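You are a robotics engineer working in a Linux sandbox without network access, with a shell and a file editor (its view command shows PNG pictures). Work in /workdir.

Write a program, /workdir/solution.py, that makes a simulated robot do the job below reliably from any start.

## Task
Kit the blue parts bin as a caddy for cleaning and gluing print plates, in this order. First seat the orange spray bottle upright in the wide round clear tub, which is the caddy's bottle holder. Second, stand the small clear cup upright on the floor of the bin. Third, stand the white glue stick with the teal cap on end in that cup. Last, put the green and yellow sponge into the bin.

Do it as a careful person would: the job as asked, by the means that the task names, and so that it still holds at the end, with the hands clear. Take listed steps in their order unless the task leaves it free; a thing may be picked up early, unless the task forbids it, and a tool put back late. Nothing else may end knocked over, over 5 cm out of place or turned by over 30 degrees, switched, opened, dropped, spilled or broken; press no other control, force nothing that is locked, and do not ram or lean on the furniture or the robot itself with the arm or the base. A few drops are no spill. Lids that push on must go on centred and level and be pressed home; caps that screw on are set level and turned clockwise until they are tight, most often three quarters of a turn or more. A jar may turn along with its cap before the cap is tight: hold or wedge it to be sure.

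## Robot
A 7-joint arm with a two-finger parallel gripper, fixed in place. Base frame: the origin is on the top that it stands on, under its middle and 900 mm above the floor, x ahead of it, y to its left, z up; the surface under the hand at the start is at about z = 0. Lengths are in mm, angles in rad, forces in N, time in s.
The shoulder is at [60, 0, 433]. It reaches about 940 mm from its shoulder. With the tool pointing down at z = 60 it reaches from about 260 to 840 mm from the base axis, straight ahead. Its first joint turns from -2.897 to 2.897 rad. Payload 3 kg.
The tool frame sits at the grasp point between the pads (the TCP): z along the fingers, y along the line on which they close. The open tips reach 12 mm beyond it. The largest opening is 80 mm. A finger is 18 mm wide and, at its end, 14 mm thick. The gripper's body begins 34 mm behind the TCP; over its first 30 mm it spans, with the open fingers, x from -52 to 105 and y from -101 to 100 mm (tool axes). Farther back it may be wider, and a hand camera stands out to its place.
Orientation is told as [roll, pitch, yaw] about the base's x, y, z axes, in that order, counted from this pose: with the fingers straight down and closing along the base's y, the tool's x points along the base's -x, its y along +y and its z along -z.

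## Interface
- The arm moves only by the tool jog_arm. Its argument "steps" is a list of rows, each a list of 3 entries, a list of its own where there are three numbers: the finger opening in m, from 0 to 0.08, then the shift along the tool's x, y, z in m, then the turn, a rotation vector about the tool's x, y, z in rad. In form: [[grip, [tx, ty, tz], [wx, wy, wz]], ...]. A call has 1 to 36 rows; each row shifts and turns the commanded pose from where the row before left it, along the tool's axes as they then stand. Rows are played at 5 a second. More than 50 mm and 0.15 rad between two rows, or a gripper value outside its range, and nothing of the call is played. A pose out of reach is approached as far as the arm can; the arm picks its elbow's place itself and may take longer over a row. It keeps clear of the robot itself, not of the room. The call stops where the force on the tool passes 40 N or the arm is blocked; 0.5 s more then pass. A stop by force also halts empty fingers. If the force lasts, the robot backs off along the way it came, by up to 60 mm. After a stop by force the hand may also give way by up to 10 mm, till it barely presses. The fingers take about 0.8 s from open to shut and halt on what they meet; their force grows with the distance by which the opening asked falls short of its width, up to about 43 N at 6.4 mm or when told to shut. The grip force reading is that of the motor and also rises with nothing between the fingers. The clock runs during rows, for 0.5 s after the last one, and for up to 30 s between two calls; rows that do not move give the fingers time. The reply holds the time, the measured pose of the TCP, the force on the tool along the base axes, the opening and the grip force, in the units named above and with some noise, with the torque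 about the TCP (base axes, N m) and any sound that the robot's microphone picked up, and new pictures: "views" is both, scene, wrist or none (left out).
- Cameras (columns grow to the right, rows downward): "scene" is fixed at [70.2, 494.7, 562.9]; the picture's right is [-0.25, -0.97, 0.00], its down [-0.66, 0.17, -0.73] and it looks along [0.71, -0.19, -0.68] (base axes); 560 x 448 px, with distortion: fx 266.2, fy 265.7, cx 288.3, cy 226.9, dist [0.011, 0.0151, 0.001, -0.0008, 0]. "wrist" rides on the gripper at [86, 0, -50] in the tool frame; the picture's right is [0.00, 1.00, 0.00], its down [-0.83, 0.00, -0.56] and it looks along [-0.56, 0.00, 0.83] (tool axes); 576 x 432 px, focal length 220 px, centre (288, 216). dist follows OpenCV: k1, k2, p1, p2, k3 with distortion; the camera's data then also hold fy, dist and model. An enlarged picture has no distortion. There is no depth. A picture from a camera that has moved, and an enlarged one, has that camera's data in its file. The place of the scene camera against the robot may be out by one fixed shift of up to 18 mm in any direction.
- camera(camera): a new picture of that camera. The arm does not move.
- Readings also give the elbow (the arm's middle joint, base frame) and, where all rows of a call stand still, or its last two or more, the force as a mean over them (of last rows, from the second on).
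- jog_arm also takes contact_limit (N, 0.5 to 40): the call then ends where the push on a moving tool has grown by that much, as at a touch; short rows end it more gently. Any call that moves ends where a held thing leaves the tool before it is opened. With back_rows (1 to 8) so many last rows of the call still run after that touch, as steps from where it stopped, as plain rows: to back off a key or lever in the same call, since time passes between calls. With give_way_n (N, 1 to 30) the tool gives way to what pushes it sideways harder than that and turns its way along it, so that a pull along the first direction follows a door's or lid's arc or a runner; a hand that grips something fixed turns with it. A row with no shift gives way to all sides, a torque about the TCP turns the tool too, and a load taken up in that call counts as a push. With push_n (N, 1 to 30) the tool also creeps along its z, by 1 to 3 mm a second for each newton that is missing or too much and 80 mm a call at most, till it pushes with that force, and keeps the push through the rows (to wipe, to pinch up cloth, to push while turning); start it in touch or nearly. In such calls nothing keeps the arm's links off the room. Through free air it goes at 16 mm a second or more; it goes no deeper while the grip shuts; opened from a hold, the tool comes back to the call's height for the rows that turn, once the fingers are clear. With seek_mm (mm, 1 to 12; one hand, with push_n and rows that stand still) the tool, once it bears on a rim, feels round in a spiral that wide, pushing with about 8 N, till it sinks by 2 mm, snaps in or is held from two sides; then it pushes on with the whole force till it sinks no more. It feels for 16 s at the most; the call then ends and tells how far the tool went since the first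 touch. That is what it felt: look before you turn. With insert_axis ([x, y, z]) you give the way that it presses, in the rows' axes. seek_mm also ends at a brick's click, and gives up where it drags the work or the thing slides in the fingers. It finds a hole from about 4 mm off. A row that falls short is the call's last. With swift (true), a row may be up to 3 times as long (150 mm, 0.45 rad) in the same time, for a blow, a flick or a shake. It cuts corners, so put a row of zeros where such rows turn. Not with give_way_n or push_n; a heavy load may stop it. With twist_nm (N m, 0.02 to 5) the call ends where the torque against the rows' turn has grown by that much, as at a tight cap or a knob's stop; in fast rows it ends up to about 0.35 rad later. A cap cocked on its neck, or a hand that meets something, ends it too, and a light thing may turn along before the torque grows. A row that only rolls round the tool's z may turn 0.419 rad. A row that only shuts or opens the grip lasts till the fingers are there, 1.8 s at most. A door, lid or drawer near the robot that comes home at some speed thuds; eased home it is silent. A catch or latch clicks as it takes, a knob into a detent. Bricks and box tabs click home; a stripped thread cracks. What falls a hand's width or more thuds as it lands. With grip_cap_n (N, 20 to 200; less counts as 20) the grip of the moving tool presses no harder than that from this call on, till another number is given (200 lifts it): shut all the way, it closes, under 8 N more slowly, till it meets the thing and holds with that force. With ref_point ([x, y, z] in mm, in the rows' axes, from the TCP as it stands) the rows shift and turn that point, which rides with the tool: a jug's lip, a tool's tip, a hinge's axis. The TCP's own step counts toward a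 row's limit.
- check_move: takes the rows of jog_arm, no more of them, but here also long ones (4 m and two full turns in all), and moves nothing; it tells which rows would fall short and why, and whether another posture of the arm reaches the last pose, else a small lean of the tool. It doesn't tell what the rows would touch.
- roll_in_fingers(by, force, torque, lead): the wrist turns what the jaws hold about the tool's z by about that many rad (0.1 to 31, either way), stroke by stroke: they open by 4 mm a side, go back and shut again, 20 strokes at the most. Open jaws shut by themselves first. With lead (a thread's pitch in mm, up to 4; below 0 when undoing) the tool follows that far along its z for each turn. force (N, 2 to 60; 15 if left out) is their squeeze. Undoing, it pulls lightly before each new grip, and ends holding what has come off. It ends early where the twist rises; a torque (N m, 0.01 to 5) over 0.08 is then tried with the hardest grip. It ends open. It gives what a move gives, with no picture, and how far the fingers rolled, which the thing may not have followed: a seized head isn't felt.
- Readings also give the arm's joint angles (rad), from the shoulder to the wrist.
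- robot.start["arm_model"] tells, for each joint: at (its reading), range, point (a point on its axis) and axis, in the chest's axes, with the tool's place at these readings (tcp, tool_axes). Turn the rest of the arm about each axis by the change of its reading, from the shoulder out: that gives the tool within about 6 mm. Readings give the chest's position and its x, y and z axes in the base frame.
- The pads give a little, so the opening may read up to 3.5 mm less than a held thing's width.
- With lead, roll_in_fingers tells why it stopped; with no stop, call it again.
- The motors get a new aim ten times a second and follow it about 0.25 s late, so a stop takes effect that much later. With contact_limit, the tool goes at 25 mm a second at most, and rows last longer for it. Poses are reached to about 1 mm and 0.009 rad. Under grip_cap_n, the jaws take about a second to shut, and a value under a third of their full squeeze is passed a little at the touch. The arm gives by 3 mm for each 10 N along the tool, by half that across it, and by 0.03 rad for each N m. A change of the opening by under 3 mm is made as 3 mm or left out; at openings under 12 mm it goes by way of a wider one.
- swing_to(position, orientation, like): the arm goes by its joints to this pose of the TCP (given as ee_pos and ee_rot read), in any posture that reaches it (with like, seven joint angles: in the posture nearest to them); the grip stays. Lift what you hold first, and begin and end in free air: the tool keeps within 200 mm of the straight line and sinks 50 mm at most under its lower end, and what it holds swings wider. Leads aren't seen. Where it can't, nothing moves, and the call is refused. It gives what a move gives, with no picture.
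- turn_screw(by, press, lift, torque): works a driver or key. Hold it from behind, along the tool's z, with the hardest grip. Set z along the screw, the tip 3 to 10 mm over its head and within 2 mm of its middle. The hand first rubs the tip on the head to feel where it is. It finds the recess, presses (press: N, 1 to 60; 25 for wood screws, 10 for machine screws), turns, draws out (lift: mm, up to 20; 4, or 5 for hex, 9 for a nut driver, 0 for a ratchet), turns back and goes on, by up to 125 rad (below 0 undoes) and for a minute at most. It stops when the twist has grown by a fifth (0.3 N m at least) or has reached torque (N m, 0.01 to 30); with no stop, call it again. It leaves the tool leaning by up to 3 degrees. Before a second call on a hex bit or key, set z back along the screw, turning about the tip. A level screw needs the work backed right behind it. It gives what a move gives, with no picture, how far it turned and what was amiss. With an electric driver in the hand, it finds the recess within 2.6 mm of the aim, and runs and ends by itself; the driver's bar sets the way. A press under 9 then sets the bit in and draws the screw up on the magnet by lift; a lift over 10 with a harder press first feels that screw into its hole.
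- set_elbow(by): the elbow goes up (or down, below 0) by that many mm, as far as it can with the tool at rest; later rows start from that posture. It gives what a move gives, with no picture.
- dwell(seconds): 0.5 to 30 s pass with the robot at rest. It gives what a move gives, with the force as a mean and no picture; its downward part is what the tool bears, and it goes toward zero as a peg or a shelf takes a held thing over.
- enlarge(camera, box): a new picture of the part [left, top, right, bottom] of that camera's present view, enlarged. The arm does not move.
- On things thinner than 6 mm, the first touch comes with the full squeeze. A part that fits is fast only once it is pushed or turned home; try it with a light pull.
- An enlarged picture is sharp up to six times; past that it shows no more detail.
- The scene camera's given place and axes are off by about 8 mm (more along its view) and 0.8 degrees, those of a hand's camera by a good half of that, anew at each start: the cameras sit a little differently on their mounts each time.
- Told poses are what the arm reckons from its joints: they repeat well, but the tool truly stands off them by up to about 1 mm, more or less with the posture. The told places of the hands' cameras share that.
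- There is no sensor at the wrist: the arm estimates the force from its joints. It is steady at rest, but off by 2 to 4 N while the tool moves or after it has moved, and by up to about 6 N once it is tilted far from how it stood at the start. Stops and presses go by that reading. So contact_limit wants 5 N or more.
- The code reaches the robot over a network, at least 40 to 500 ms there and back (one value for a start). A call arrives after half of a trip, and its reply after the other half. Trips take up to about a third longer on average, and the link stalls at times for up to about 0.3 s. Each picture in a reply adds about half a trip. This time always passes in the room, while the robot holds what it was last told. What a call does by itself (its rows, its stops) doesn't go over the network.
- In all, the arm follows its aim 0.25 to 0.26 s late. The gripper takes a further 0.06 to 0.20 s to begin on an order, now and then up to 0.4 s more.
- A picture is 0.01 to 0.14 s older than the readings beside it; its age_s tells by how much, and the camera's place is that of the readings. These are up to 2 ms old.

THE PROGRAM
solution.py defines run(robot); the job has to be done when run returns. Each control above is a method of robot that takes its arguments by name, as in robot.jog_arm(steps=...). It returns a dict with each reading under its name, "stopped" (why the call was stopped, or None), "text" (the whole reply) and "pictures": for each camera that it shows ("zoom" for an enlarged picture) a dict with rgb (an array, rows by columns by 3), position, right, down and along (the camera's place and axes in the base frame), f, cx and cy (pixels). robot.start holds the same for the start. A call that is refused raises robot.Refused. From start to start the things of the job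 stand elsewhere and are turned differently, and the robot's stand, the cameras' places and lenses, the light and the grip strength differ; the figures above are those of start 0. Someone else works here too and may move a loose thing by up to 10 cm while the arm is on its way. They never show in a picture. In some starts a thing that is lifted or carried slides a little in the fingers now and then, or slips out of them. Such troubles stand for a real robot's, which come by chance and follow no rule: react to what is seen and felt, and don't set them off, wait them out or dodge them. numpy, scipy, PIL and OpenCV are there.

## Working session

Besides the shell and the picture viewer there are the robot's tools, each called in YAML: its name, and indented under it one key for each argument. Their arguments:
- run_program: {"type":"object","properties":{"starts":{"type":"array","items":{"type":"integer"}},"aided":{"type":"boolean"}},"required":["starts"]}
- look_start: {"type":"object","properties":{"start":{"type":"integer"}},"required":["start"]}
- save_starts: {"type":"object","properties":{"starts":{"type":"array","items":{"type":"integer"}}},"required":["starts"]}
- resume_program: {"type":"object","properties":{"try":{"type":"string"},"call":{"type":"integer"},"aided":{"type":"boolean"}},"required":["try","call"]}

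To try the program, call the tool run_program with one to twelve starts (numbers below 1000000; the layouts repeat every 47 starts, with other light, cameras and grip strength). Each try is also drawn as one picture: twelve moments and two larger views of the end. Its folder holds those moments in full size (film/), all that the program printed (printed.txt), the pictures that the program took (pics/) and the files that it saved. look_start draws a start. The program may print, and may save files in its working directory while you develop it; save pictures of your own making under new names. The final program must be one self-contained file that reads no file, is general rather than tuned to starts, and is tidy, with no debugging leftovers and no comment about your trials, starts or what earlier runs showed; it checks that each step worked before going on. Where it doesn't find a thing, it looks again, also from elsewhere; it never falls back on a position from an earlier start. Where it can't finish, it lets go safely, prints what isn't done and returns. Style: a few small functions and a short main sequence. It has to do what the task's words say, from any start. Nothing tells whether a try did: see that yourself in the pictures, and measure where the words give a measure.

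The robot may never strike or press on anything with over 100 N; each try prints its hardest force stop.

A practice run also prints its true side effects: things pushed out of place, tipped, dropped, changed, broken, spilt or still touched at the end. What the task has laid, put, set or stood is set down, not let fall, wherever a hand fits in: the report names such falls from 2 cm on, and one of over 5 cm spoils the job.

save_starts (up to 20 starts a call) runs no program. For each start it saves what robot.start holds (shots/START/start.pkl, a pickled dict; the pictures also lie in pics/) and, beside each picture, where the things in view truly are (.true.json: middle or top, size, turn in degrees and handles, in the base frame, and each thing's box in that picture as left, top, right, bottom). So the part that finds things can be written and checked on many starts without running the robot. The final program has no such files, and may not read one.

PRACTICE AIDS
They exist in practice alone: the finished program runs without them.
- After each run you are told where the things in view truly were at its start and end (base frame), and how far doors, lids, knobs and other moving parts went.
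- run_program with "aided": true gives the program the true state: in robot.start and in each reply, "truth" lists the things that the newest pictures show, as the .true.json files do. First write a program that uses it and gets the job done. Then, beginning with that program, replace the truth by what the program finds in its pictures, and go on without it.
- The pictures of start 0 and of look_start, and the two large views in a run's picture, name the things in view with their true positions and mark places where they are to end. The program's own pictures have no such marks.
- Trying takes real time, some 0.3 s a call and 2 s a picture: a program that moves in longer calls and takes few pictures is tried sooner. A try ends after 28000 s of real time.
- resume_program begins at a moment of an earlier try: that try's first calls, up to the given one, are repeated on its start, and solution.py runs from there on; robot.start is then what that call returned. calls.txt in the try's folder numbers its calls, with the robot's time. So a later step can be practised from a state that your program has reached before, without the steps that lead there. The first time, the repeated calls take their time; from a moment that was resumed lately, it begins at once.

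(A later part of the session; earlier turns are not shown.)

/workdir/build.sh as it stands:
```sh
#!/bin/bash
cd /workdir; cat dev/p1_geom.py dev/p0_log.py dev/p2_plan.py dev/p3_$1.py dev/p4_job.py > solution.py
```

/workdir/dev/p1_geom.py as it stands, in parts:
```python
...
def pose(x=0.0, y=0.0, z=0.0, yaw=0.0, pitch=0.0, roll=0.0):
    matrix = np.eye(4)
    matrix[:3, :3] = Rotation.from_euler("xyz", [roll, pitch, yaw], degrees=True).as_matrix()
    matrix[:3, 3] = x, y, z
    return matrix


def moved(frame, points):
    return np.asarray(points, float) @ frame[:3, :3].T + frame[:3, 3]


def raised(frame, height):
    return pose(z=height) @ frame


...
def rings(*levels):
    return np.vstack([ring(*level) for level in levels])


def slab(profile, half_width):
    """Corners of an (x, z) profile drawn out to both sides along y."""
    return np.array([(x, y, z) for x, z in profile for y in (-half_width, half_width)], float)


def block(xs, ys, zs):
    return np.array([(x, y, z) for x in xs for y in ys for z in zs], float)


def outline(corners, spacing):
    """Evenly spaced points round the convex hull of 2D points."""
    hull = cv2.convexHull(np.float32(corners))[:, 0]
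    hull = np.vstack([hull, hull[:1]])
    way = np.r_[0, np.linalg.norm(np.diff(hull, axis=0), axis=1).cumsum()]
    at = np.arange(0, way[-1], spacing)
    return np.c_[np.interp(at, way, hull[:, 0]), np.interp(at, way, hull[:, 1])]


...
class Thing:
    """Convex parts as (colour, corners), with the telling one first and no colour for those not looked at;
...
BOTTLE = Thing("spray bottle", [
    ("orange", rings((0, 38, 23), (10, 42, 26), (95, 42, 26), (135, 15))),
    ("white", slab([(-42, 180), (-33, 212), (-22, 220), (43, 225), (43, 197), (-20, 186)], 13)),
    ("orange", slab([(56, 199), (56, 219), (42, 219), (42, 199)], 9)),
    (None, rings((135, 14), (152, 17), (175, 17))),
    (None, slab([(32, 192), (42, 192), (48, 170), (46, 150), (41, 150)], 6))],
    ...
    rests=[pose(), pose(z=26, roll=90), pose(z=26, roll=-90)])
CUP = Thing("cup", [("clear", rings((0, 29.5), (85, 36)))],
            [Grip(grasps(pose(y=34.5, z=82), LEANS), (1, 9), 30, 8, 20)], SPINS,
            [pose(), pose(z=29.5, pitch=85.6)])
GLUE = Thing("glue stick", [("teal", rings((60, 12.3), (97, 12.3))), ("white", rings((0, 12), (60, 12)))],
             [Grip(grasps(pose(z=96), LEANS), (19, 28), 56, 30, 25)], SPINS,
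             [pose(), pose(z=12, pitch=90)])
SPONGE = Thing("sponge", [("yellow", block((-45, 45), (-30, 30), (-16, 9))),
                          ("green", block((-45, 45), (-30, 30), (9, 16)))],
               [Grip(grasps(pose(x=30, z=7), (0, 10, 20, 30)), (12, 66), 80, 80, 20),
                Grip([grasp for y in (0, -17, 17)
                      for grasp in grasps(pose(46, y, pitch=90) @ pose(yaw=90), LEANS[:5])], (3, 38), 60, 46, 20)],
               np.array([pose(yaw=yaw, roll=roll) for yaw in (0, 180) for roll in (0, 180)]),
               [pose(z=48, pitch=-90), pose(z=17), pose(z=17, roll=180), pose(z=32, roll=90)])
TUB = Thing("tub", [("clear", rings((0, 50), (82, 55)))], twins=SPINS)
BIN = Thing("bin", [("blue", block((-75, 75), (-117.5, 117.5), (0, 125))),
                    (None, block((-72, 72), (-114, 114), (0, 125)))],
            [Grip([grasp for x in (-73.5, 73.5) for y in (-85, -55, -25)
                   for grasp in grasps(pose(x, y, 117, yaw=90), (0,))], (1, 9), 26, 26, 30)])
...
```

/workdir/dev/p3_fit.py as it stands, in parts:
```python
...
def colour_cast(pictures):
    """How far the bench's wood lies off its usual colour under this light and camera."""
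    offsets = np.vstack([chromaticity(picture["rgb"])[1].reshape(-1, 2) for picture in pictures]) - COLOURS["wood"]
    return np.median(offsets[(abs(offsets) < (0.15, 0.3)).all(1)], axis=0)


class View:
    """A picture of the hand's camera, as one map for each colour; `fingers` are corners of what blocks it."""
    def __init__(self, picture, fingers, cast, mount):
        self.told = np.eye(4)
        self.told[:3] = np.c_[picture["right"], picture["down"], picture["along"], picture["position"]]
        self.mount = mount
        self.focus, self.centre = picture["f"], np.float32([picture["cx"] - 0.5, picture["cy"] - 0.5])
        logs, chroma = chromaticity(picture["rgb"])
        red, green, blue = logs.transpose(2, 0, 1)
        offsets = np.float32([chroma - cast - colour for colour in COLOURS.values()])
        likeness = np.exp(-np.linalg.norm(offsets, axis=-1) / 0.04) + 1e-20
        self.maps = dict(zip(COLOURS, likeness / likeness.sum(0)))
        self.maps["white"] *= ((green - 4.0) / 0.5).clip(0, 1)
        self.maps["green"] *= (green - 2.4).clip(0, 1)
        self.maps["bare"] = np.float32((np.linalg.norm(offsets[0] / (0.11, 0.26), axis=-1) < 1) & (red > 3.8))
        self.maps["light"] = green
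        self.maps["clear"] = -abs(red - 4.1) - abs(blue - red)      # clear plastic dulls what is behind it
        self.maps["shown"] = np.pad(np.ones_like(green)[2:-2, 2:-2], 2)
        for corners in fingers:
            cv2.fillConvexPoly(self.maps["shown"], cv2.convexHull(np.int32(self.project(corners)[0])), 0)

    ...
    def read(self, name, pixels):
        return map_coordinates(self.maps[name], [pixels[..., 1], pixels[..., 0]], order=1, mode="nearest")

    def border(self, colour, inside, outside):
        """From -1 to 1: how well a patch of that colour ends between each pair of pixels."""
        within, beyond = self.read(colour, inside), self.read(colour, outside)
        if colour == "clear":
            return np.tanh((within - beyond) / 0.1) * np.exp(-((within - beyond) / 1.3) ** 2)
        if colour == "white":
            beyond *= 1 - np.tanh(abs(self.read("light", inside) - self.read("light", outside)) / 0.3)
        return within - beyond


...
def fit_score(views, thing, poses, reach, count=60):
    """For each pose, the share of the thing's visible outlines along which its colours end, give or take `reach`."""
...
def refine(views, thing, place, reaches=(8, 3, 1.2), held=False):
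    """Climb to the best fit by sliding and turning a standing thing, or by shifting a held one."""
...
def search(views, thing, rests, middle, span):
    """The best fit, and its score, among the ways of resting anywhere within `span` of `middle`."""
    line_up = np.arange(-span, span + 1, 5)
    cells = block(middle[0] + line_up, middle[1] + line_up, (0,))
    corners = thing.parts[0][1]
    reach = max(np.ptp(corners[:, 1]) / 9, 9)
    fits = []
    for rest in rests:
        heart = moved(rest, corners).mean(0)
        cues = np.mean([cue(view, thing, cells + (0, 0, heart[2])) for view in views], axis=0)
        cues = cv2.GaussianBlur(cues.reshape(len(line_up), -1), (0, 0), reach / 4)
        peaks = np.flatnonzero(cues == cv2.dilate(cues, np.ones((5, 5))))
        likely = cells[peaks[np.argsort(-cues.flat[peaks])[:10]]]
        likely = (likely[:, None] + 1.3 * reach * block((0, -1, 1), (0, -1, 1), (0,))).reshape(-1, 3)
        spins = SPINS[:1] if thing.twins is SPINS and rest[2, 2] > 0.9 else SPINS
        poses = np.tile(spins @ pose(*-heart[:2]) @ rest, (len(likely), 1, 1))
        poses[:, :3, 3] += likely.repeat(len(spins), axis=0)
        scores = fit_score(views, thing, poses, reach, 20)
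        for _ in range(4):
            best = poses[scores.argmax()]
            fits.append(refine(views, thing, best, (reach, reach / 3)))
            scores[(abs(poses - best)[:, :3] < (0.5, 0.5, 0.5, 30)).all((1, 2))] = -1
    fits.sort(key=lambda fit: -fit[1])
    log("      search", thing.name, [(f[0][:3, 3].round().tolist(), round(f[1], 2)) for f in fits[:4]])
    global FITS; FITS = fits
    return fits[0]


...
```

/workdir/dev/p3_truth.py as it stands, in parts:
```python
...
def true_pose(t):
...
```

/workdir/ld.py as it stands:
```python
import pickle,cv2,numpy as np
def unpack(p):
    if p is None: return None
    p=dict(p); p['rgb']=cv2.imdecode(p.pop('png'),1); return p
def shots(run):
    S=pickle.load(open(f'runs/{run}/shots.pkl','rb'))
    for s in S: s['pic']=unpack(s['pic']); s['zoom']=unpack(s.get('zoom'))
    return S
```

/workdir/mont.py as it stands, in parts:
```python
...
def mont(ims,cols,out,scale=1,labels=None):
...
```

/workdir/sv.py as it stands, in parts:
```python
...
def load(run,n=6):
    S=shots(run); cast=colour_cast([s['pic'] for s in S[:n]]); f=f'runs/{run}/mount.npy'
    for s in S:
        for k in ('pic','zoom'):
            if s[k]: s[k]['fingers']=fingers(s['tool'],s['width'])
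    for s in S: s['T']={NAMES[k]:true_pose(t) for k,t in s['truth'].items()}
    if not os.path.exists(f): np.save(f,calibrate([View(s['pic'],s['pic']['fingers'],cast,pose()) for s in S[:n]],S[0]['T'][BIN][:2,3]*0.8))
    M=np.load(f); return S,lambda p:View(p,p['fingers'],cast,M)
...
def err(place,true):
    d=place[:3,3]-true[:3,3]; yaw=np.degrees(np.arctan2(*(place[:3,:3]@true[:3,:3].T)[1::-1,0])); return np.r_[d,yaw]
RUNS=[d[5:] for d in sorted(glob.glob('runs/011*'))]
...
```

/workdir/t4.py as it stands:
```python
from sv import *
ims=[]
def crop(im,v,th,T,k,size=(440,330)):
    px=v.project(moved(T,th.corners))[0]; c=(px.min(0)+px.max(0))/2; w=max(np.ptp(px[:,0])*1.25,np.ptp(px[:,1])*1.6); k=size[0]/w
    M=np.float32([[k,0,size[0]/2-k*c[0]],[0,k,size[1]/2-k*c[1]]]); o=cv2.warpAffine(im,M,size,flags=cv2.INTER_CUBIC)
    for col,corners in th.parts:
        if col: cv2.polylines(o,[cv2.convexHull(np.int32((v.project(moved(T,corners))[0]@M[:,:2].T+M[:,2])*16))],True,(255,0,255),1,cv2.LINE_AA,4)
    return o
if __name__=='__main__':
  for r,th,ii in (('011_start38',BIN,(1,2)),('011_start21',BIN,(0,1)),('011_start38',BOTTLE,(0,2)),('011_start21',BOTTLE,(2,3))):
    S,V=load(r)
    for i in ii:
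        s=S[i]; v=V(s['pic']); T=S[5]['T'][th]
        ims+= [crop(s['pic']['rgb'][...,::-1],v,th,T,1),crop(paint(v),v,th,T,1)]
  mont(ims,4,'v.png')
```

View /workdir/v.png

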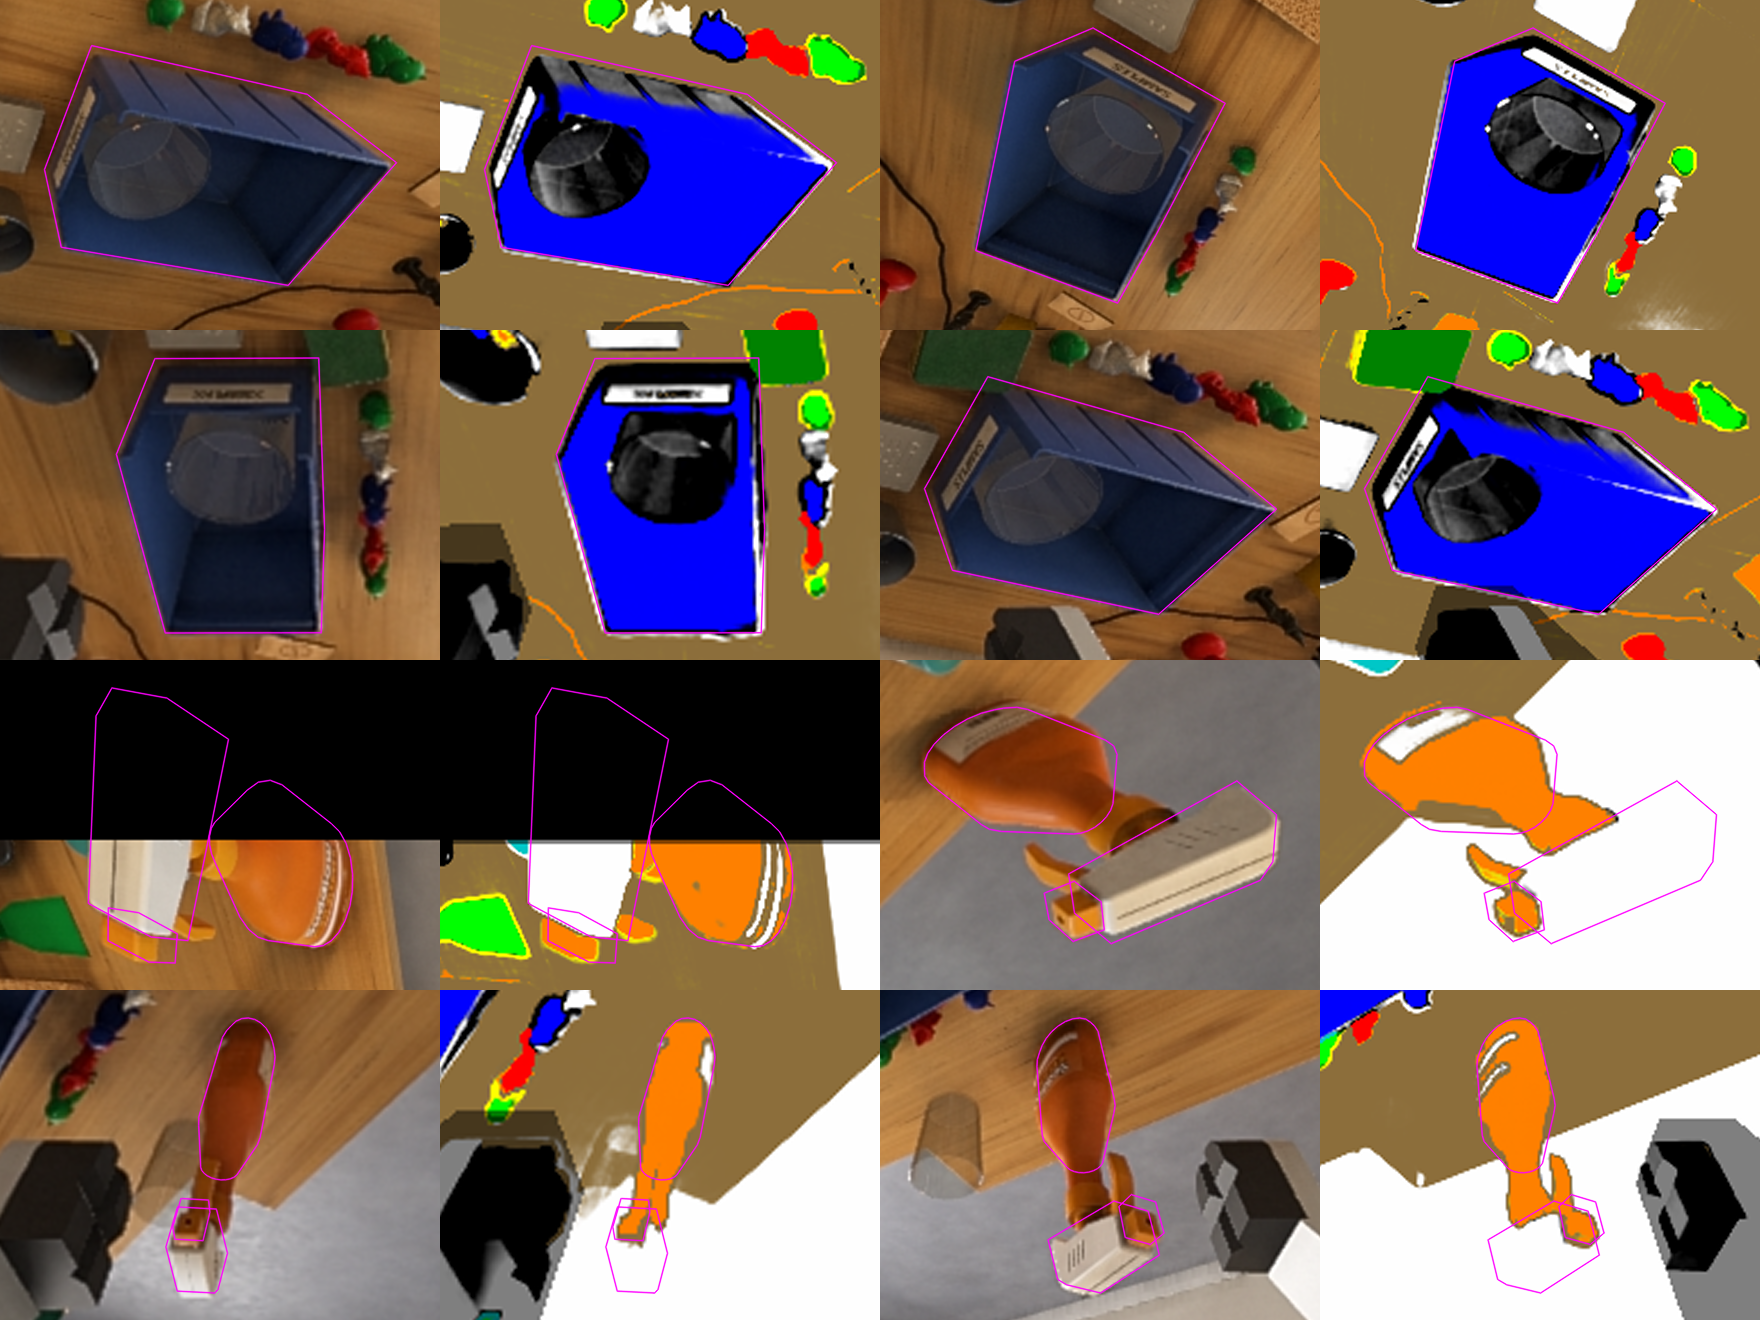

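```bash
cd /workdir && python3 - <<'E'
s=open('dev/p3_fit.py').read()
s=s.replace('''        self.maps["light"] = green
''','''        self.maps["light"] = green
        self.maps["cool"] = (blue - red + 1).clip(0, 1)             # blue that mirrors the bench turns grey
''')
s=s.replace('''        within, beyond = self.read(colour, inside), self.read(colour, outside)
''','''        within, beyond = (self.read("cool" if colour == "blue" else colour, side) for side in (inside, outside))
''')
s=s.replace('''        peaks = np.flatnonzero(cues == cv2.dilate(cues, np.ones((5, 5))))
''','''        peaks = np.flatnonzero((cues == cv2.dilate(cues, np.ones((5, 5)))) & (cues >= cues.max() - 0.7 * abs(cues.max())))
''')
open('dev/p3_fit.py','w').write(s)
E
cat > t5.py <<'E'
from sv import *
np.set_printoptions(suppress=True,precision=1,linewidth=200)
which=sys.argv[1]
M={
'bin':(BIN,[72,114,75,117.5,125,0],lambda p:[("blue",np.vstack([block((-p[0],p[0]),(-p[1]+p[5],p[1]),(0,)),block((-p[2],p[2]),(-p[3],p[3]),(p[4],))]))]),
'bottle':(BOTTLE,[38,23,42,26,95,41,25,135,15, -42,180,-33,212,-22,220,43,224,197,186,12.5, 56,199,219,9],lambda p:[("orange",rings((0,p[0],p[1]),(10,p[2],p[3]),(p[4],p[5],p[6]),(p[7],p[8]))),("white",slab([(p[9],p[10]),(p[11],p[12]),(p[13],p[14]),(p[15],p[16]),(p[15],p[17]),(-20,p[18])],p[19])),("orange",slab([(p[20],p[21]),(p[20],p[22]),(p[15],p[22]),(p[15],p[21])],p[23]))]),
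'cup':(CUP,[29.5,36,85],lambda p:[("clear",rings((0,p[0]),(p[2],p[1])))]),
'tub':(TUB,[50,55,82],lambda p:[("clear",rings((0,p[0]),(p[2],p[1])))]),
'glue':(GLUE,[60,12.3,97,12,0],lambda p:[("teal",rings((p[0],p[1]),(p[2],p[1]))),("white",rings((p[4],p[3]),(p[0],p[3])))]),
'sponge':(SPONGE,[45,30,-16,9,16,3],lambda p:[(c,np.vstack([block((-p[0],p[0]),(p[5]-p[1],p[1]-p[5]),z),block((p[5]-p[0],p[0]-p[5]),(-p[1],p[1]),z)])) for c,z in (("yellow",(p[2],p[3])),("green",(p[3],p[4])))]),
}
th,p,make=M[which]; p=np.array(p,float); data=[]
keep={"shown","light","cool","clear"}|{c for c,_ in th.parts}
for r in RUNS[:9]:
    S,V=load(r); L=[]
    if th in (BIN,TUB): L=[(s['zoom'],S[5]['T'][th]) for s in S[3:6]]+[(s['pic'],S[5]['T'][th]) for s in S[1:3] if th is BIN]
    else:
        h=[s for s in S if s['tag']=='hover '+th.name][:1]
        L=[(s['zoom'],s['T'][th]) for s in h if s['zoom']]+[(s['pic'],s['T'][th]) for s in S if s['tag']=='near '+th.name][:1]
        if th is BOTTLE: L+=[(s['pic'],S[5]['T'][th]) for s in S[2:5]]
    for pic,T in L:
        v=V(pic); v.maps={k:m for k,m in v.maps.items() if k in keep}; data.append((v,T))
def f(p):
    t=Thing('x',make(p)); return np.mean([fit_score([v],t,T[None],2.5,90)[0] for v,T in data])
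best=f(p); print(which,len(data),round(best,3))
for st in (2,1,1,.5,.5):
    for i in range(len(p)):
        for sg in (1,-1):
            while True:
                q=p.copy(); q[i]+=sg*st; s=f(q)
                if s>best+2e-4: p,best=q,s
                else: break
print(p,round(best,3))
E
for w in bin bottle cup tub glue sponge; do python3 t5.py $w; done
```

```text
bin 45 0.482
[ 70.5 111.   75.5 117.5 125.5   0. ] 0.518
bottle 45 0.363
[ 40.5  26.   39.   28.   77.   40.5  25.  133.   13.  -40.  184.  -32.  212.  -22.  221.   43.  223.5 207.  186.   12.   55.  208.  214.    7. ] 0.456
cup 18 0.597
[27.  36.5 84.5] 0.643
tub 27 0.472
[51. 57. 83.] 0.56
glue 14 0.548
[62.5 12.3 95.5 12.   3.5] 0.574
sponge 12 0.542
[ 45.  31. -17.   8.  16.   3.] 0.647
```

```bash
cd /workdir && python3 - <<'E'
s=open('dev/p1_geom.py').read()
s=s.replace('rings((0, 38, 23), (10, 42, 26), (95, 42, 26), (135, 15))','rings((0, 40, 25), (80, 41, 25.5), (134, 14))')
s=s.replace('slab([(-42, 180), (-33, 212), (-22, 220), (43, 225), (43, 197), (-20, 186)], 13)','slab([(-41, 183), (-32, 212), (-22, 221), (43, 224), (43, 202), (-20, 186)], 12)')
s=s.replace('slab([(56, 199), (56, 219), (42, 219), (42, 199)], 9)','block((43, 55), (-7.5, 7.5), (203, 217))')
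s=s.replace('rings((0, 29.5), (85, 36))','rings((0, 28), (85, 36.3))').replace('pose(z=29.5, pitch=85.6)','pose(z=28, pitch=84.4)')
s=s.replace('rings((0, 50), (82, 55))','rings((0, 51), (83, 56))')
s=s.replace('rings((60, 12.3), (97, 12.3))','rings((62, 12.3), (96, 12.3))').replace('rings((0, 12), (60, 12))','rings((0, 12), (62, 12))')
s=s.replace('''[("yellow", block((-45, 45), (-30, 30), (-16, 9))),
                          ("green", block((-45, 45), (-30, 30), (9, 16)))]''','''[("yellow", pad(45, 31, (-17, 8))), ("green", pad(45, 31, (8, 16)))]''')
s=s.replace('''def outline(''','''def pad(x, y, zs):
    """A block with its upright edges cut off."""
    return np.vstack([block((-x, x), (3 - y, y - 3), zs), block((3 - x, x - 3), (-y, y), zs)])


def outline(''')
s=s.replace('("blue", block((-75, 75), (-117.5, 117.5), (0, 125)))','("blue", np.vstack([block((-71, 71), (-112, 112), (0,)), block((-75.5, 75.5), (-117.5, 117.5), (125,))]))')
open('dev/p1_geom.py','w').write(s)
E
cat > t6.py <<'E'
from sv import *
import sv
np.set_printoptions(suppress=True,precision=1,linewidth=200)
def centre(th,p): return moved(p,th.corners).mean(0)
tag=sys.argv[1]
for th in (BOTTLE,CUP,GLUE,SPONGE):
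  print(th.name)
  for r in RUNS:
    S,V=load(r); out=[]
    for s in S:
        if s['tag']==tag+' '+th.name:
            T=s['T'][th]; vs=[V(s['zoom'] or s['pic'])]; t=time.time()
            p,sc=search(vs,th,th.rests,T[:2,3]+(10,-8),60)
            nxt=max([s for q,s in sv.FITS if np.linalg.norm(centre(th,q)-centre(th,p))>8 or (q[:3,2]@p[:3,2]<0.5) or (th is BOTTLE and q[:3,0]@p[:3,0]<0.5)],default=0)
            p,sc=refine(vs,th,p,(3,1.2)); e=err(p,T); e[3]=(e[3]+90)%180-90 if th is SPONGE else e[3]
            out.append(f"{e[:3] if th in (CUP,GLUE) else e} {sc:.2f}/{nxt:.2f}")
    if out: print('  ',r[9:],' | '.join(out))
E
python3 t6.py hover
```

```text
spray bottle
   10 [-0.6 -0.5  0.   0.5] 0.70/0.62
   14 [-1.2 -4.   0.  -0.2] 0.56/0.57
   21 [1.4 0.4 0.  0.3] 0.72/0.53
   22 [ 0.4 -0.5  0.   0.2] 0.74/0.56
   24 [-1.2 -3.   0.   0.3] 0.63/0.59
   27 [-0.  -0.8  0.   0.8] 0.73/0.46
   30 [ 0.   1.2  0.  -1.9] 0.63/0.54 | [ 1.8  1.9  0.  -0.4] 0.57/0.49
   35 [ 2.  -2.2  0.  -0.2] 0.66/0.63
   38 [ 14.9  -9.2   0.  179.7] 0.56/0.36
   42 [ -2.2  -3.6   0.  179.9] 0.67/0.67
   45 [ 2.8  0.6  0.  -0. ] 0.64/0.60
   6 [ 0.1 -1.7  0.   0.6] 0.61/0.56
cup
   10 [-1.5  1.3  0. ] 0.62/0.50
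   14 [ 1.3 -1.9  0. ] 0.77/0.44
   21 [ 3.  -0.9  0. ] 0.71/0.49 | [ 3.1 -0.5  0. ] 0.76/0.39
   22 [-0.5 -1.3  0. ] 0.79/0.43
   24 [-5.8 48.8 28. ] 0.40/0.32 | [ 0.2 -1.   0. ] 0.55/0.48
   27 [0.3 1.  0. ] 0.78/0.36
   30 [0.6 1.6 0. ] 0.76/0.32
   35 [0.3 0.2 0. ] 0.82/0.51 | [ 79.6 -11.4  28. ] 0.34/0.33
   38 [ 1.5 -4.   0. ] 0.56/0.23
   42 [-0.1 -0.5  0. ] 0.55/0.29 | [-0.7 -1.3  0. ] 0.74/0.45
   45 [ 1.5 -0.2  0. ] 0.81/0.41
   6 [-1.3  1.7  0. ] 0.77/0.34
glue stick
   14 [ 0.4 -1.6  0. ] 0.66/0.31
   22 [-0.2  0.2  0. ] 0.85/0.28
   24 [-0.4 -1.1  0. ] 0.63/0.27
   27 [0.5 0.6 0. ] 0.72/0.26
   30 [2.3 1.2 0. ] 0.74/0.30
   35 [ 1.6 -0.4  0. ] 0.68/0.28
   38 [ 0.5 -2.1  0. ] 0.65/0.28
   42 [-0.1  0.   0. ] 0.77/0.30 | [-0.8 -0.9  0. ] 0.78/0.34
   45 [2.3 0.  0. ] 0.58/0.27
sponge
   14 [ 1.7 -0.3  1.  -0.4] 0.70/0.27 | [0.1 1.  0.  0.2] 0.64/0.48
   22 [ 13.2   8.4  32.  -66.6] 0.19/0.20 | [-10.6   5.6 -16.    0. ] 0.38/0.38
   27 [ -3.8 -15.5  32.  -30.1] 0.31/0.23 | [-0.4  2.2  0.  -0. ] 0.67/0.41
   30 [-0.7  0.4  1.  -0.1] 0.88/0.22 | [-0.5  1.1  0.   0.2] 0.62/0.46
   35 [ -8.8 -17.6  32.  -35.2] 0.34/0.28 | [-0.4  0.7  0.   0.6] 0.64/0.50
   38 [-0.3 14.5  1.  -0. ] 0.26/0.24 | [ 0.2 -0.  -0.   0.3] 0.64/0.50
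   42 [ 16.4 -30.    1.   -0.8] 0.24/0.24 | [ -9.4  -0.3 -16.  -75. ] 0.38/0.36
   45 [ 3.5  0.8  1.  -0.1] 0.76/0.37 | [2.4 0.5 0.  0.4] 0.69/0.43
```

```bash
cd /workdir && sed -i 's/(0, 0), reach \/ 4)/(0, 0), reach \/ 2.4)/' dev/p3_fit.py && python3 t6.py hover | sed -n '/^cup/,/^glue/p;/^sponge/,$p'; cat > t7.py <<'E'
from sv import *
import json
np.set_printoptions(suppress=True,precision=0,linewidth=200)
for k in range(47):
    st=pickle.load(open(f'shots/{k}/start.pkl','rb')); T={}
    for c in ('scene','wrist'):
        for t in json.load(open(f'shots/{k}/pics/000_{c}.true.json'))['things']:
            if t['name']=='parts bin' and 'centre' in t: T[c]=true_pose(t)
    pics=list(st['pictures'].values()); cast=colour_cast(pics)
    vs=[View(p,[],colour_cast([p]),pose()) for p in pics]; t=time.time()
    p,sc=search(vs,BIN,[pose()],(450,0),700); B=list(T.values())[0]
    e=err(p,B); e[3]=(e[3]+90)%180-90
    print(k,''.join(c[0] for c in T),e[[0,1,3]],f"{sc:.2f}",f"{fit_score(vs,BIN,p[None],25)[0]:.2f}",end=' | ' if k%3<2 else '\n')
E
python3 t7.py
```

```text
cup
   10 [-1.6  1.2  0. ] 0.62/0.38
   14 [ 1.4 -1.7  0. ] 0.78/0.45
   21 [ 2.8 -0.8  0. ] 0.70/0.46 | [ 3.1 -0.5  0. ] 0.76/0.41
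   22 [-0.5 -1.4  0. ] 0.80/0.43
   24 [ 9.   3.9 28. ] 0.44/0.37 | [ 0.2 -1.   0. ] 0.55/0.50
   27 [0.3 1.  0. ] 0.78/0.21
   30 [0.3 1.5 0. ] 0.78/0.32
   35 [0.2 0.2 0. ] 0.82/0.33 | [17.4 12.2  0. ] 0.31/0.31
   38 [ 2.2 -3.7  0. ] 0.59/0.26
   42 [60.2 -3.4 28. ] 0.32/0.28 | [-0.6 -1.4  0. ] 0.73/0.27
   45 [1.6 0.  0. ] 0.80/0.35
   6 [-0.8  1.5  0. ] 0.76/0.40
glue stick
sponge
   14 [ 11.8   6.2  32.  -71.2] 0.24/0.21 | [0.2 1.  0.  0.2] 0.64/0.40
   22 [ 13.2   8.4  32.  -66.6] 0.19/0.22 | [-10.6   5.6 -16.    0. ] 0.38/0.38
   27 [ -3.8 -15.5  32.  -30.1] 0.31/0.22 | [-0.4  2.2  0.  -0. ] 0.67/0.41
   30 [-0.7  0.4  1.  -0.1] 0.88/0.22 | [-0.5  1.1  0.   0.3] 0.59/0.54
   35 [ -7.6 -18.3  32.  -34.9] 0.31/0.25 | [-13.4  -3.2   0.    1.9] 0.45/0.42
   38 [-1.  32.8  1.  -0.6] 0.22/0.23 | [ 0.2 -0.1  0.   0.4] 0.64/0.35
   42 [-1.   0.   1.  -0.4] 0.75/0.20 | [-34.9  -7.2   0.   -3.5] 0.34/0.35
   45 [ 15.4   5.8  32.  -64.1] 0.30/0.23 | [  5.1   7.8 -16.   -0.4] 0.42/0.34
0 sw [14. -2.  1.] 0.24 0.69 | 1 sw [ 60.   0. -87.] 0.15 0.36 | 2 sw [-8.  1.  0.] 0.44 0.78
3 sw [ 22. -15.   1.] 0.25 0.73 | 4 sw [-1.  0.  0.] 0.32 0.69 | 5 sw [-1. -2. -1.] 0.44 0.83
6 sw [-3.  8.  4.] 0.23 0.65 | 7 sw [  5. -12.   2.] 0.26 0.66 | 8 sw [ 4.  2. -0.] 0.38 0.74
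9 sw [ 13. -10.  -9.] 0.18 0.64 | 10 sw [ 0.  1. -0.] 0.46 0.88 | 11 sw [-3.  6.  0.] 0.30 0.63
12 sw [ 1. 13. -0.] 0.35 0.69 | 13 sw [ 1. -6.  1.] 0.29 0.73 | 14 sw [11. -2.  1.] 0.40 0.81
15 sw [-11.  -2.  -0.] 0.23 0.56 | 16 sw [4. 1. 0.] 0.31 0.63 | 17 sw [ 3. -6.  1.] 0.23 0.57
18 sw [53.  1. 89.] 0.16 0.32 | 19 sw [ 6. -7. -2.] 0.27 0.71 | 20 sw [-5. -2.  3.] 0.25 0.58
21 sw [-4.  7.  1.] 0.37 0.77 | 22 sw [ 8. -6.  0.] 0.31 0.69 | 23 sw [-2. -9.  2.] 0.25 0.62
24 sw [-23.  -8.   1.] 0.36 0.73 | 25 sw [ 6.  1. -0.] 0.38 0.87 | 26 sw [-16.   9.   3.] 0.29 0.57
27 sw [ 8.  0. -3.] 0.22 0.51 | 28 sw [-0.  0.  1.] 0.23 0.72 | 29 sw [-11.  -1.  -0.] 0.45 0.80
30 sw [-10.  -9.   0.] 0.19 0.58 | 31 sw [8. 5. 0.] 0.36 0.74 | 32 sw [8. 2. 0.] 0.36 0.78
33 sw [2. 7. 0.] 0.23 0.61 | 34 sw [-14.   0.  -1.] 0.25 0.73 | 35 sw [ 10. -11.  -0.] 0.20 0.58
36 sw [ 1. -2. -0.] 0.26 0.66 | 37 sw [ 59. -18. -72.] 0.08 0.26 | 38 sw [  8. -17.   0.] 0.32 0.77
39 sw [-6. -4.  0.] 0.22 0.56 | 40 sw [-6. -6.  0.] 0.25 0.66 | 41 sw [ 2.  3. -3.] 0.20 0.72
42 sw [ 9. -8. -4.] 0.27 0.66 | 43 sw [ 8. -8. -5.] 0.25 0.70 | 44 sw [11.  0. -1.] 0.25 0.68
45 sw [1. 0. 0.] 0.30 0.71 | 46 sw [-11.   7.  -3.] 0.27 0.65 | 
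```

```bash
cd /workdir && sed -i 's/(0, 0), reach \/ 2.4)/(0, 0), reach \/ 3, borderType=cv2.BORDER_CONSTANT)/; s/fits.append(refine(views, thing, best, (reach, reach \/ 3)))/fits.append(refine(views, thing, best, (1.6 * reach, reach \/ 1.5, 3)))/' dev/p3_fit.py && python3 t6.py hover | sed -n '/^cup/,/^glue/p;/^sponge/,$p'; python3 t7.py | tr '|' '\n' | awk '$NF<0.5'
```

```text
cup
   10 [-1.7  1.5  0. ] 0.62/0.45
   14 [ 1.3 -1.7  0. ] 0.78/0.45
   21 [ 3.1 -0.9  0. ] 0.71/0.51 | [ 3.1 -0.4  0. ] 0.76/0.39
   22 [ 0.7 -1.1  0. ] 0.81/0.43
   24 [-1.5 -1.1  0. ] 0.69/0.45 | [ 0.3 -0.9  0. ] 0.55/0.50
   27 [1.3 0.7 0. ] 0.77/0.39
   30 [0.3 1.4 0. ] 0.78/0.41
   35 [0.2 0.2 0. ] 0.82/0.33 | [2.3 1.2 0. ] 0.60/0.42
   38 [ 1.9 -3.6  0. ] 0.59/0.32
   42 [-0.1 -0.5  0. ] 0.55/0.32 | [-0.7 -1.4  0. ] 0.74/0.39
   45 [ 1.8 -0.   0. ] 0.80/0.39
   6 [-1.2  1.7  0. ] 0.77/0.40
glue stick
sponge
   14 [ 1.8 -0.8  1.  -0.6] 0.69/0.25 | [-0.1  1.1  0.   0.3] 0.64/0.51
   22 [ 1.1 -0.   1.   0.1] 0.70/0.19 | [-2.7  1.7  0.  -0.3] 0.67/0.51
   27 [ 0.3 -0.6  1.   0.7] 0.84/0.33 | [-0.4  2.2  0.   0.1] 0.67/0.53
   30 [-0.6  0.3  1.  -0.3] 0.89/0.23 | [0.4 1.3 0.  0.2] 0.62/0.54
   35 [-0.  -1.1  1.   0.4] 0.87/0.34 | [-0.4  0.6  0.   0.9] 0.63/0.50
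   38 [ 0.6 -3.   1.   0. ] 0.85/0.23 | [ 0.6 -0.4 -0.   0.5] 0.65/0.50
   42 [-1.   0.   1.  -0.4] 0.75/0.22 | [-0.8 -0.1  0.  -1.7] 0.51/0.38
   45 [3.5 0.8 1.  0. ] 0.76/0.31 | [2.5 0.8 0.  0.3] 0.69/0.49
18 sw [53.  1. 89.] 0.16 0.32 
24 sw [ 36.  -8. -89.] 0.16 0.32 
 37 sw [ 27.  26. -60.] 0.07 0.27 
 
```

```bash
cd /workdir
python3 t6.py after 2>&1 | cut -c1-150
```

```text
spray bottle
   10 [ 0.8 -1.6 -8.  -0.1] 0.65/0.56
   14 [-1.3 -5.4 -8.  -0.1] 0.60/0.59
   21 [ 2.8  1.9 -8.  -0.5] 0.52/0.33
   22 [-2.9  6.8 -8.   1. ] 0.52/0.40
   24 [-3.8 -3.2 -8.  -0.2] 0.59/0.58
   27 [-4.2 -0.9 -8.   0.9] 0.57/0.44
   30 [  57.3 -104.6    0.  -176.7] 0.21/0.19 | [ -23.   -14.3   -8.  -173.1] 0.33/0.30
   35 [ 2.3 -4.  -8.   0.1] 0.66/0.62
   38 [-0.3 -3.2 -8.  -0.8] 0.59/0.30
   42 [ 1.7 -3.7 -8.  -1. ] 0.54/0.48
   45 [ 3.2 -2.1 -8.  -0.8] 0.60/0.60
   6 [ -0.3   0.6  -8.  179.1] 0.54/0.53
cup
   10 [ 14.9 -10.6  11. ] 0.45/0.39
   14 [-41.5 -65.8  24. ] 0.68/0.56
   21 [1.  1.6 0. ] 0.81/0.39 | [ -0.3 -12.9  45. ] 0.32/0.28
   22 [ 47.3 -38.   -4. ] 0.33/0.41
   24 [-0.4 -1.4  0. ] 0.81/0.43 | [-23.4  24.1  24. ] 0.29/0.27
   27 [ 14. -33.  24.] 0.40/0.37
   30 [ 74.3 -14.7  24. ] 0.46/0.40
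   35 [ 2.1 -0.1  0. ] 0.82/0.34 | [ -5.  -81.9  24. ] 0.64/0.64
   38 [ 31.7 -37.6  24. ] 0.44/0.41
   42 [-1.  -1.1  0. ] 0.84/0.56 | [101.9 -64.5  24. ] 0.74/0.67
   45 [ 66.6 -77.7  -4. ] 0.67/0.62
   6 [-50. -68. 912.] 0.00/0.00
glue stick
   14 [-3. -2. -8.] 0.47/0.34
   22 [-0.7  4.6 -8. ] 0.47/0.34
   24 [12.5 44.7 14. ] 0.75/0.44
   27 [ 3.8 -1.  -8. ] 0.44/0.27
   30 [ 4.7  0.  -8. ] 0.46/0.27
   35 [-2.5  0.6 -8. ] 0.52/0.25
   38 [-2.4 -3.6 -8. ] 0.51/0.39
   42 [-0.9 -0.7  0. ] 0.77/0.34 | [-3.3 -0.8 -8. ] 0.49/0.28
   45 [-3. -0. -8.] 0.45/0.24
sponge
   14 [ 1.8  0.9  0.  -0.2] 0.56/0.44 | [-2.  -1.4 -4.   0.6] 0.66/0.53
   22 [-1.5  2.1  0.  -1.4] 0.51/0.38 | [-3.8  0.2 -4.  -0.1] 0.64/0.45
   27 [0.2 1.9 0.  0.3] 0.52/0.38 | [ 4.   2.5 -4.  -0.7] 0.69/0.44
   30 [ 1.7  0.5  0.  -0. ] 0.50/0.41 | [ 3.8  3.1 -4.  -0.2] 0.58/0.41
   35 [  6.9  -5.1 -31.  -74. ] 0.44/0.43 | [-2.5  1.8 -4.  -0.4] 0.61/0.45
   38 [0.2 0.3 0.  0.5] 0.64/0.51 | [-2.1 -0.  -4.  -0.8] 0.70/0.48
   42 [-0.3  0.7  0.  -0.4] 0.58/0.43 | [-2.9 -0.4 -4.  -0.3] 0.71/0.53
   45 [ 3.3 -0.9  0.   0.1] 0.57/0.53 | [-2.   0.2 -4.  -1.4] 0.59/0.46
```

```bash
cd /workdir && cat > t8.py <<'E'
from sv import *
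np.set_printoptions(suppress=True,precision=1,linewidth=200)
for th in (BOTTLE,CUP,GLUE,SPONGE):
  print(th.name)
  for r in RUNS:
    S,V=load(r); out=[]
    for s in S:
        if s['tag'] in('lifted '+th.name,'carried '+th.name) and s['width']>1.5:
            T=s['T'][th]; vs=[V(s['pic'])]
            p,sc=refine(vs,th,raised(T,12),(12,5,2),held=True); e=err(p,T)
            out.append(f"{s['tag'][0]}{e[:3]} {sc:.2f}")
    if out: print('  ',r[9:],' | '.join(out))
E
python3 t8.py | cut -c1-170
```

```text
spray bottle
   10 l[-1.4 -0.8 11.8] 0.61 | c[-1.   0.6  7.2] 0.70
   14 l[-2.4 -3.4  4.4] 0.52 | c[-1.  -0.5  4.9] 0.69
   21 l[3.5 0.1 2.1] 0.66 | c[1.8 1.1 1. ] 0.62
   22 l[-0.5 -2.1  3.6] 0.63 | c[-0.9  2.4 -0.4] 0.55
   24 l[ 1.  -2.4  3.6] 0.44 | c[-1.3 -1.   0.1] 0.63
   27 l[ 2.5  1.  -2. ] 0.62 | c[-2.   0.4 -0.1] 0.52
   30 l[ 2.1  1.5 -1.9] 0.78 | c[ 1.6 -0.4 -2.3] 0.78 | l[3.5 3.  4. ] 0.58 | c[ 2.2  1.8 -0.9] 0.61
   35 l[ 0.9 -2.1  7. ] 0.70 | c[-1.3  1.3  5.3] 0.63
   38 l[ 0.1 -1.5  1. ] 0.64 | c[ 3.  -3.5 15.9] 0.42
   42 l[-0.7 -1.6  3. ] 0.64 | c[ 1.4 -1.9 -2.5] 0.49
   45 l[3.5 0.  4.9] 0.68 | c[-0.4  1.8  6.6] 0.65
   6 l[ 1.  -3.  11.5] 0.47 | c[ 0.  -1.9 12.6] 0.41
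cup
   10 l[ 0.  -1.6  3.1] 0.74
   14 l[-0.9 -1.9  3.5] 0.68 | c[-1.   3.5  0.1] 0.53
   21 l[ 2.1  0.4 -2.9] 0.65 | c[ 5.3 -2.2  2. ] 0.63 | l[-2.3  0.2  5.5] 0.75
   22 l[-2.  -0.4  2.1] 0.78 | c[-1.5  1.9 -1. ] 0.53
   24 l[ 0.4 -1.1  3.2] 0.38 | c[-1.8 -2.8  2.2] 0.69 | l[-8.5 -5.  26.5] 0.52 | c[6.  2.7 1. ] 0.51
   27 l[ 4.4  6.2 25.2] 0.56 | c[-5.   0.3  3.9] 0.48
   30 l[ 1.2 -6.4 -4. ] 0.52 | c[-8.4  0.4  4.6] 0.36
   35 l[ 0.   2.  -0.4] 0.79 | c[3.  0.  1.6] 0.70 | l[-10.    4.5   7.5] 0.44 | c[-1.9  6.3 15.1] 0.40
   38 l[ 2.5 -4.5  3.6] 0.68 | c[ 0.9 -7.5  5.1] 0.51
   42 l[ -8.5 -14.4   0.3] 0.41 | c[1.4 4.2 2.4] 0.45 | l[-2.5  1.   4.4] 0.75 | c[3.  0.4 7.1] 0.47
   45 l[ 1.5 -8.  22.5] 0.60 | c[-2.9  4.6 -0.4] 0.57
   6 l[-3.4  1.1  4. ] 0.75
glue stick
   14 l[ 1.  -1.5 -2. ] 0.62 | c[ 0.2 -1.4  0.8] 0.86
   22 l[-0.5 -0.1 -0.2] 0.86 | c[ 0.6 -0.4 -0.2] 0.71
   24 l[ 0.6 -3.1 -3.3] 0.66
   27 l[ 2.5 -1.1 -5.1] 0.75 | c[ 2.3 -0.4 -4.2] 0.85
   30 l[ 0.2  1.4 -3.3] 0.79 | c[ 3.2 -0.1 -5.1] 0.83
   35 l[ 2.1  0.1 -1.4] 0.83 | c[-1.1  0.5 -4.6] 0.80
   38 l[ 1.4 -2.4 -1.5] 0.64 | c[ 0.7 -1.5 -0.1] 0.85
   42 l[ 0.9 -1.5 -1.2] 0.83 | c[-0.4 -1.  -0.9] 0.84 | l[ 2.1 -1.6 -4.1] 0.80 | c[-0.6 -0.4 -2.1] 0.84
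   45 l[ 1.3  1.3 -1.6] 0.69 | c[ 0.8  0.1 -2.1] 0.78
sponge
   14 l[-42.5 -18.5 -10.5] 0.20 | c[  2.5 -10.4 -13.5] 0.21 | l[ 1.7 -1.3 -0.7] 0.55 | c[-0.1  0.4 -0.5] 0.40
   22 l[-7.6 -8.7 -6.6] 0.18 | c[  9.5  -9.9 -12.3] 0.20 | l[-2.5  1.8 -3.8] 0.42 | c[-2.6  0.9 -1.8] 0.46
   27 l[ 8.3 14.8 -7.6] 0.17 | c[  0.  -15.  -23.3] 0.19 | l[-1.   1.4  1. ] 0.57 | c[ 2.7  1.1 -1.4] 0.72
   30 l[ 3.6 -7.1 -2.3] 0.21 | c[ 13.3 -33.9 -40.2] 0.19 | l[-1.9  0.6 -3. ] 0.55 | c[ 3.5  2.9 -2.9] 0.70
   35 l[ 23.   25.5 -30. ] 0.21 | c[  2.9 -23.  -23.4] 0.25 | l[-0.8  1.9 -1.6] 0.48 | c[-1.5  1.4 -4.9] 0.54
   38 l[  5.6  36.2 -27.1] 0.16 | c[ -2.4 -19.7 -20.2] 0.18 | l[ 0.4  0.  -1.9] 0.62 | c[-0.5 -1.  -0.4] 0.65
   42 l[-7.3 -8.6 -3.9] 0.21 | c[ -9.4 -13.8  -5.7] 0.24 | l[ 1.5  0.  -3.5] 0.32 | c[-0.8 -1.  -2. ] 0.33
   45 l[-37.  -15.5 -15.4] 0.25 | c[-17.1  -2.9 -26.7] 0.22 | l[ 2.4  1.1 -4.1] 0.54 | c[-0.1  0.4 -2.8] 0.58
```

```bash
cd /workdir && cat > t9.py <<'E'
from sv import *
from t4 import crop
ims=[]
for r in ('011_start14','011_start22','011_start27','011_start38','011_start42','011_start45'):
    S,V=load(r); s=[s for s in S if s['tag']=='after cup'][-1]; v=V(s['zoom']); im=s['zoom']['rgb'][...,::-1]
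    g=np.uint8(255*(im/255.)**0.6)
    ims.append(cv2.resize(g,(440,330),interpolation=cv2.INTER_AREA))
    c=np.uint8(((v.maps['clear']+2.5)*100).clip(0,255))
    ims.append(crop(cv2.cvtColor(c,cv2.COLOR_GRAY2BGR),v,CUP,s['T'][CUP],1))
mont(ims,4,'v.png')
E
python3 t9.py
```

```text
(no output)
```

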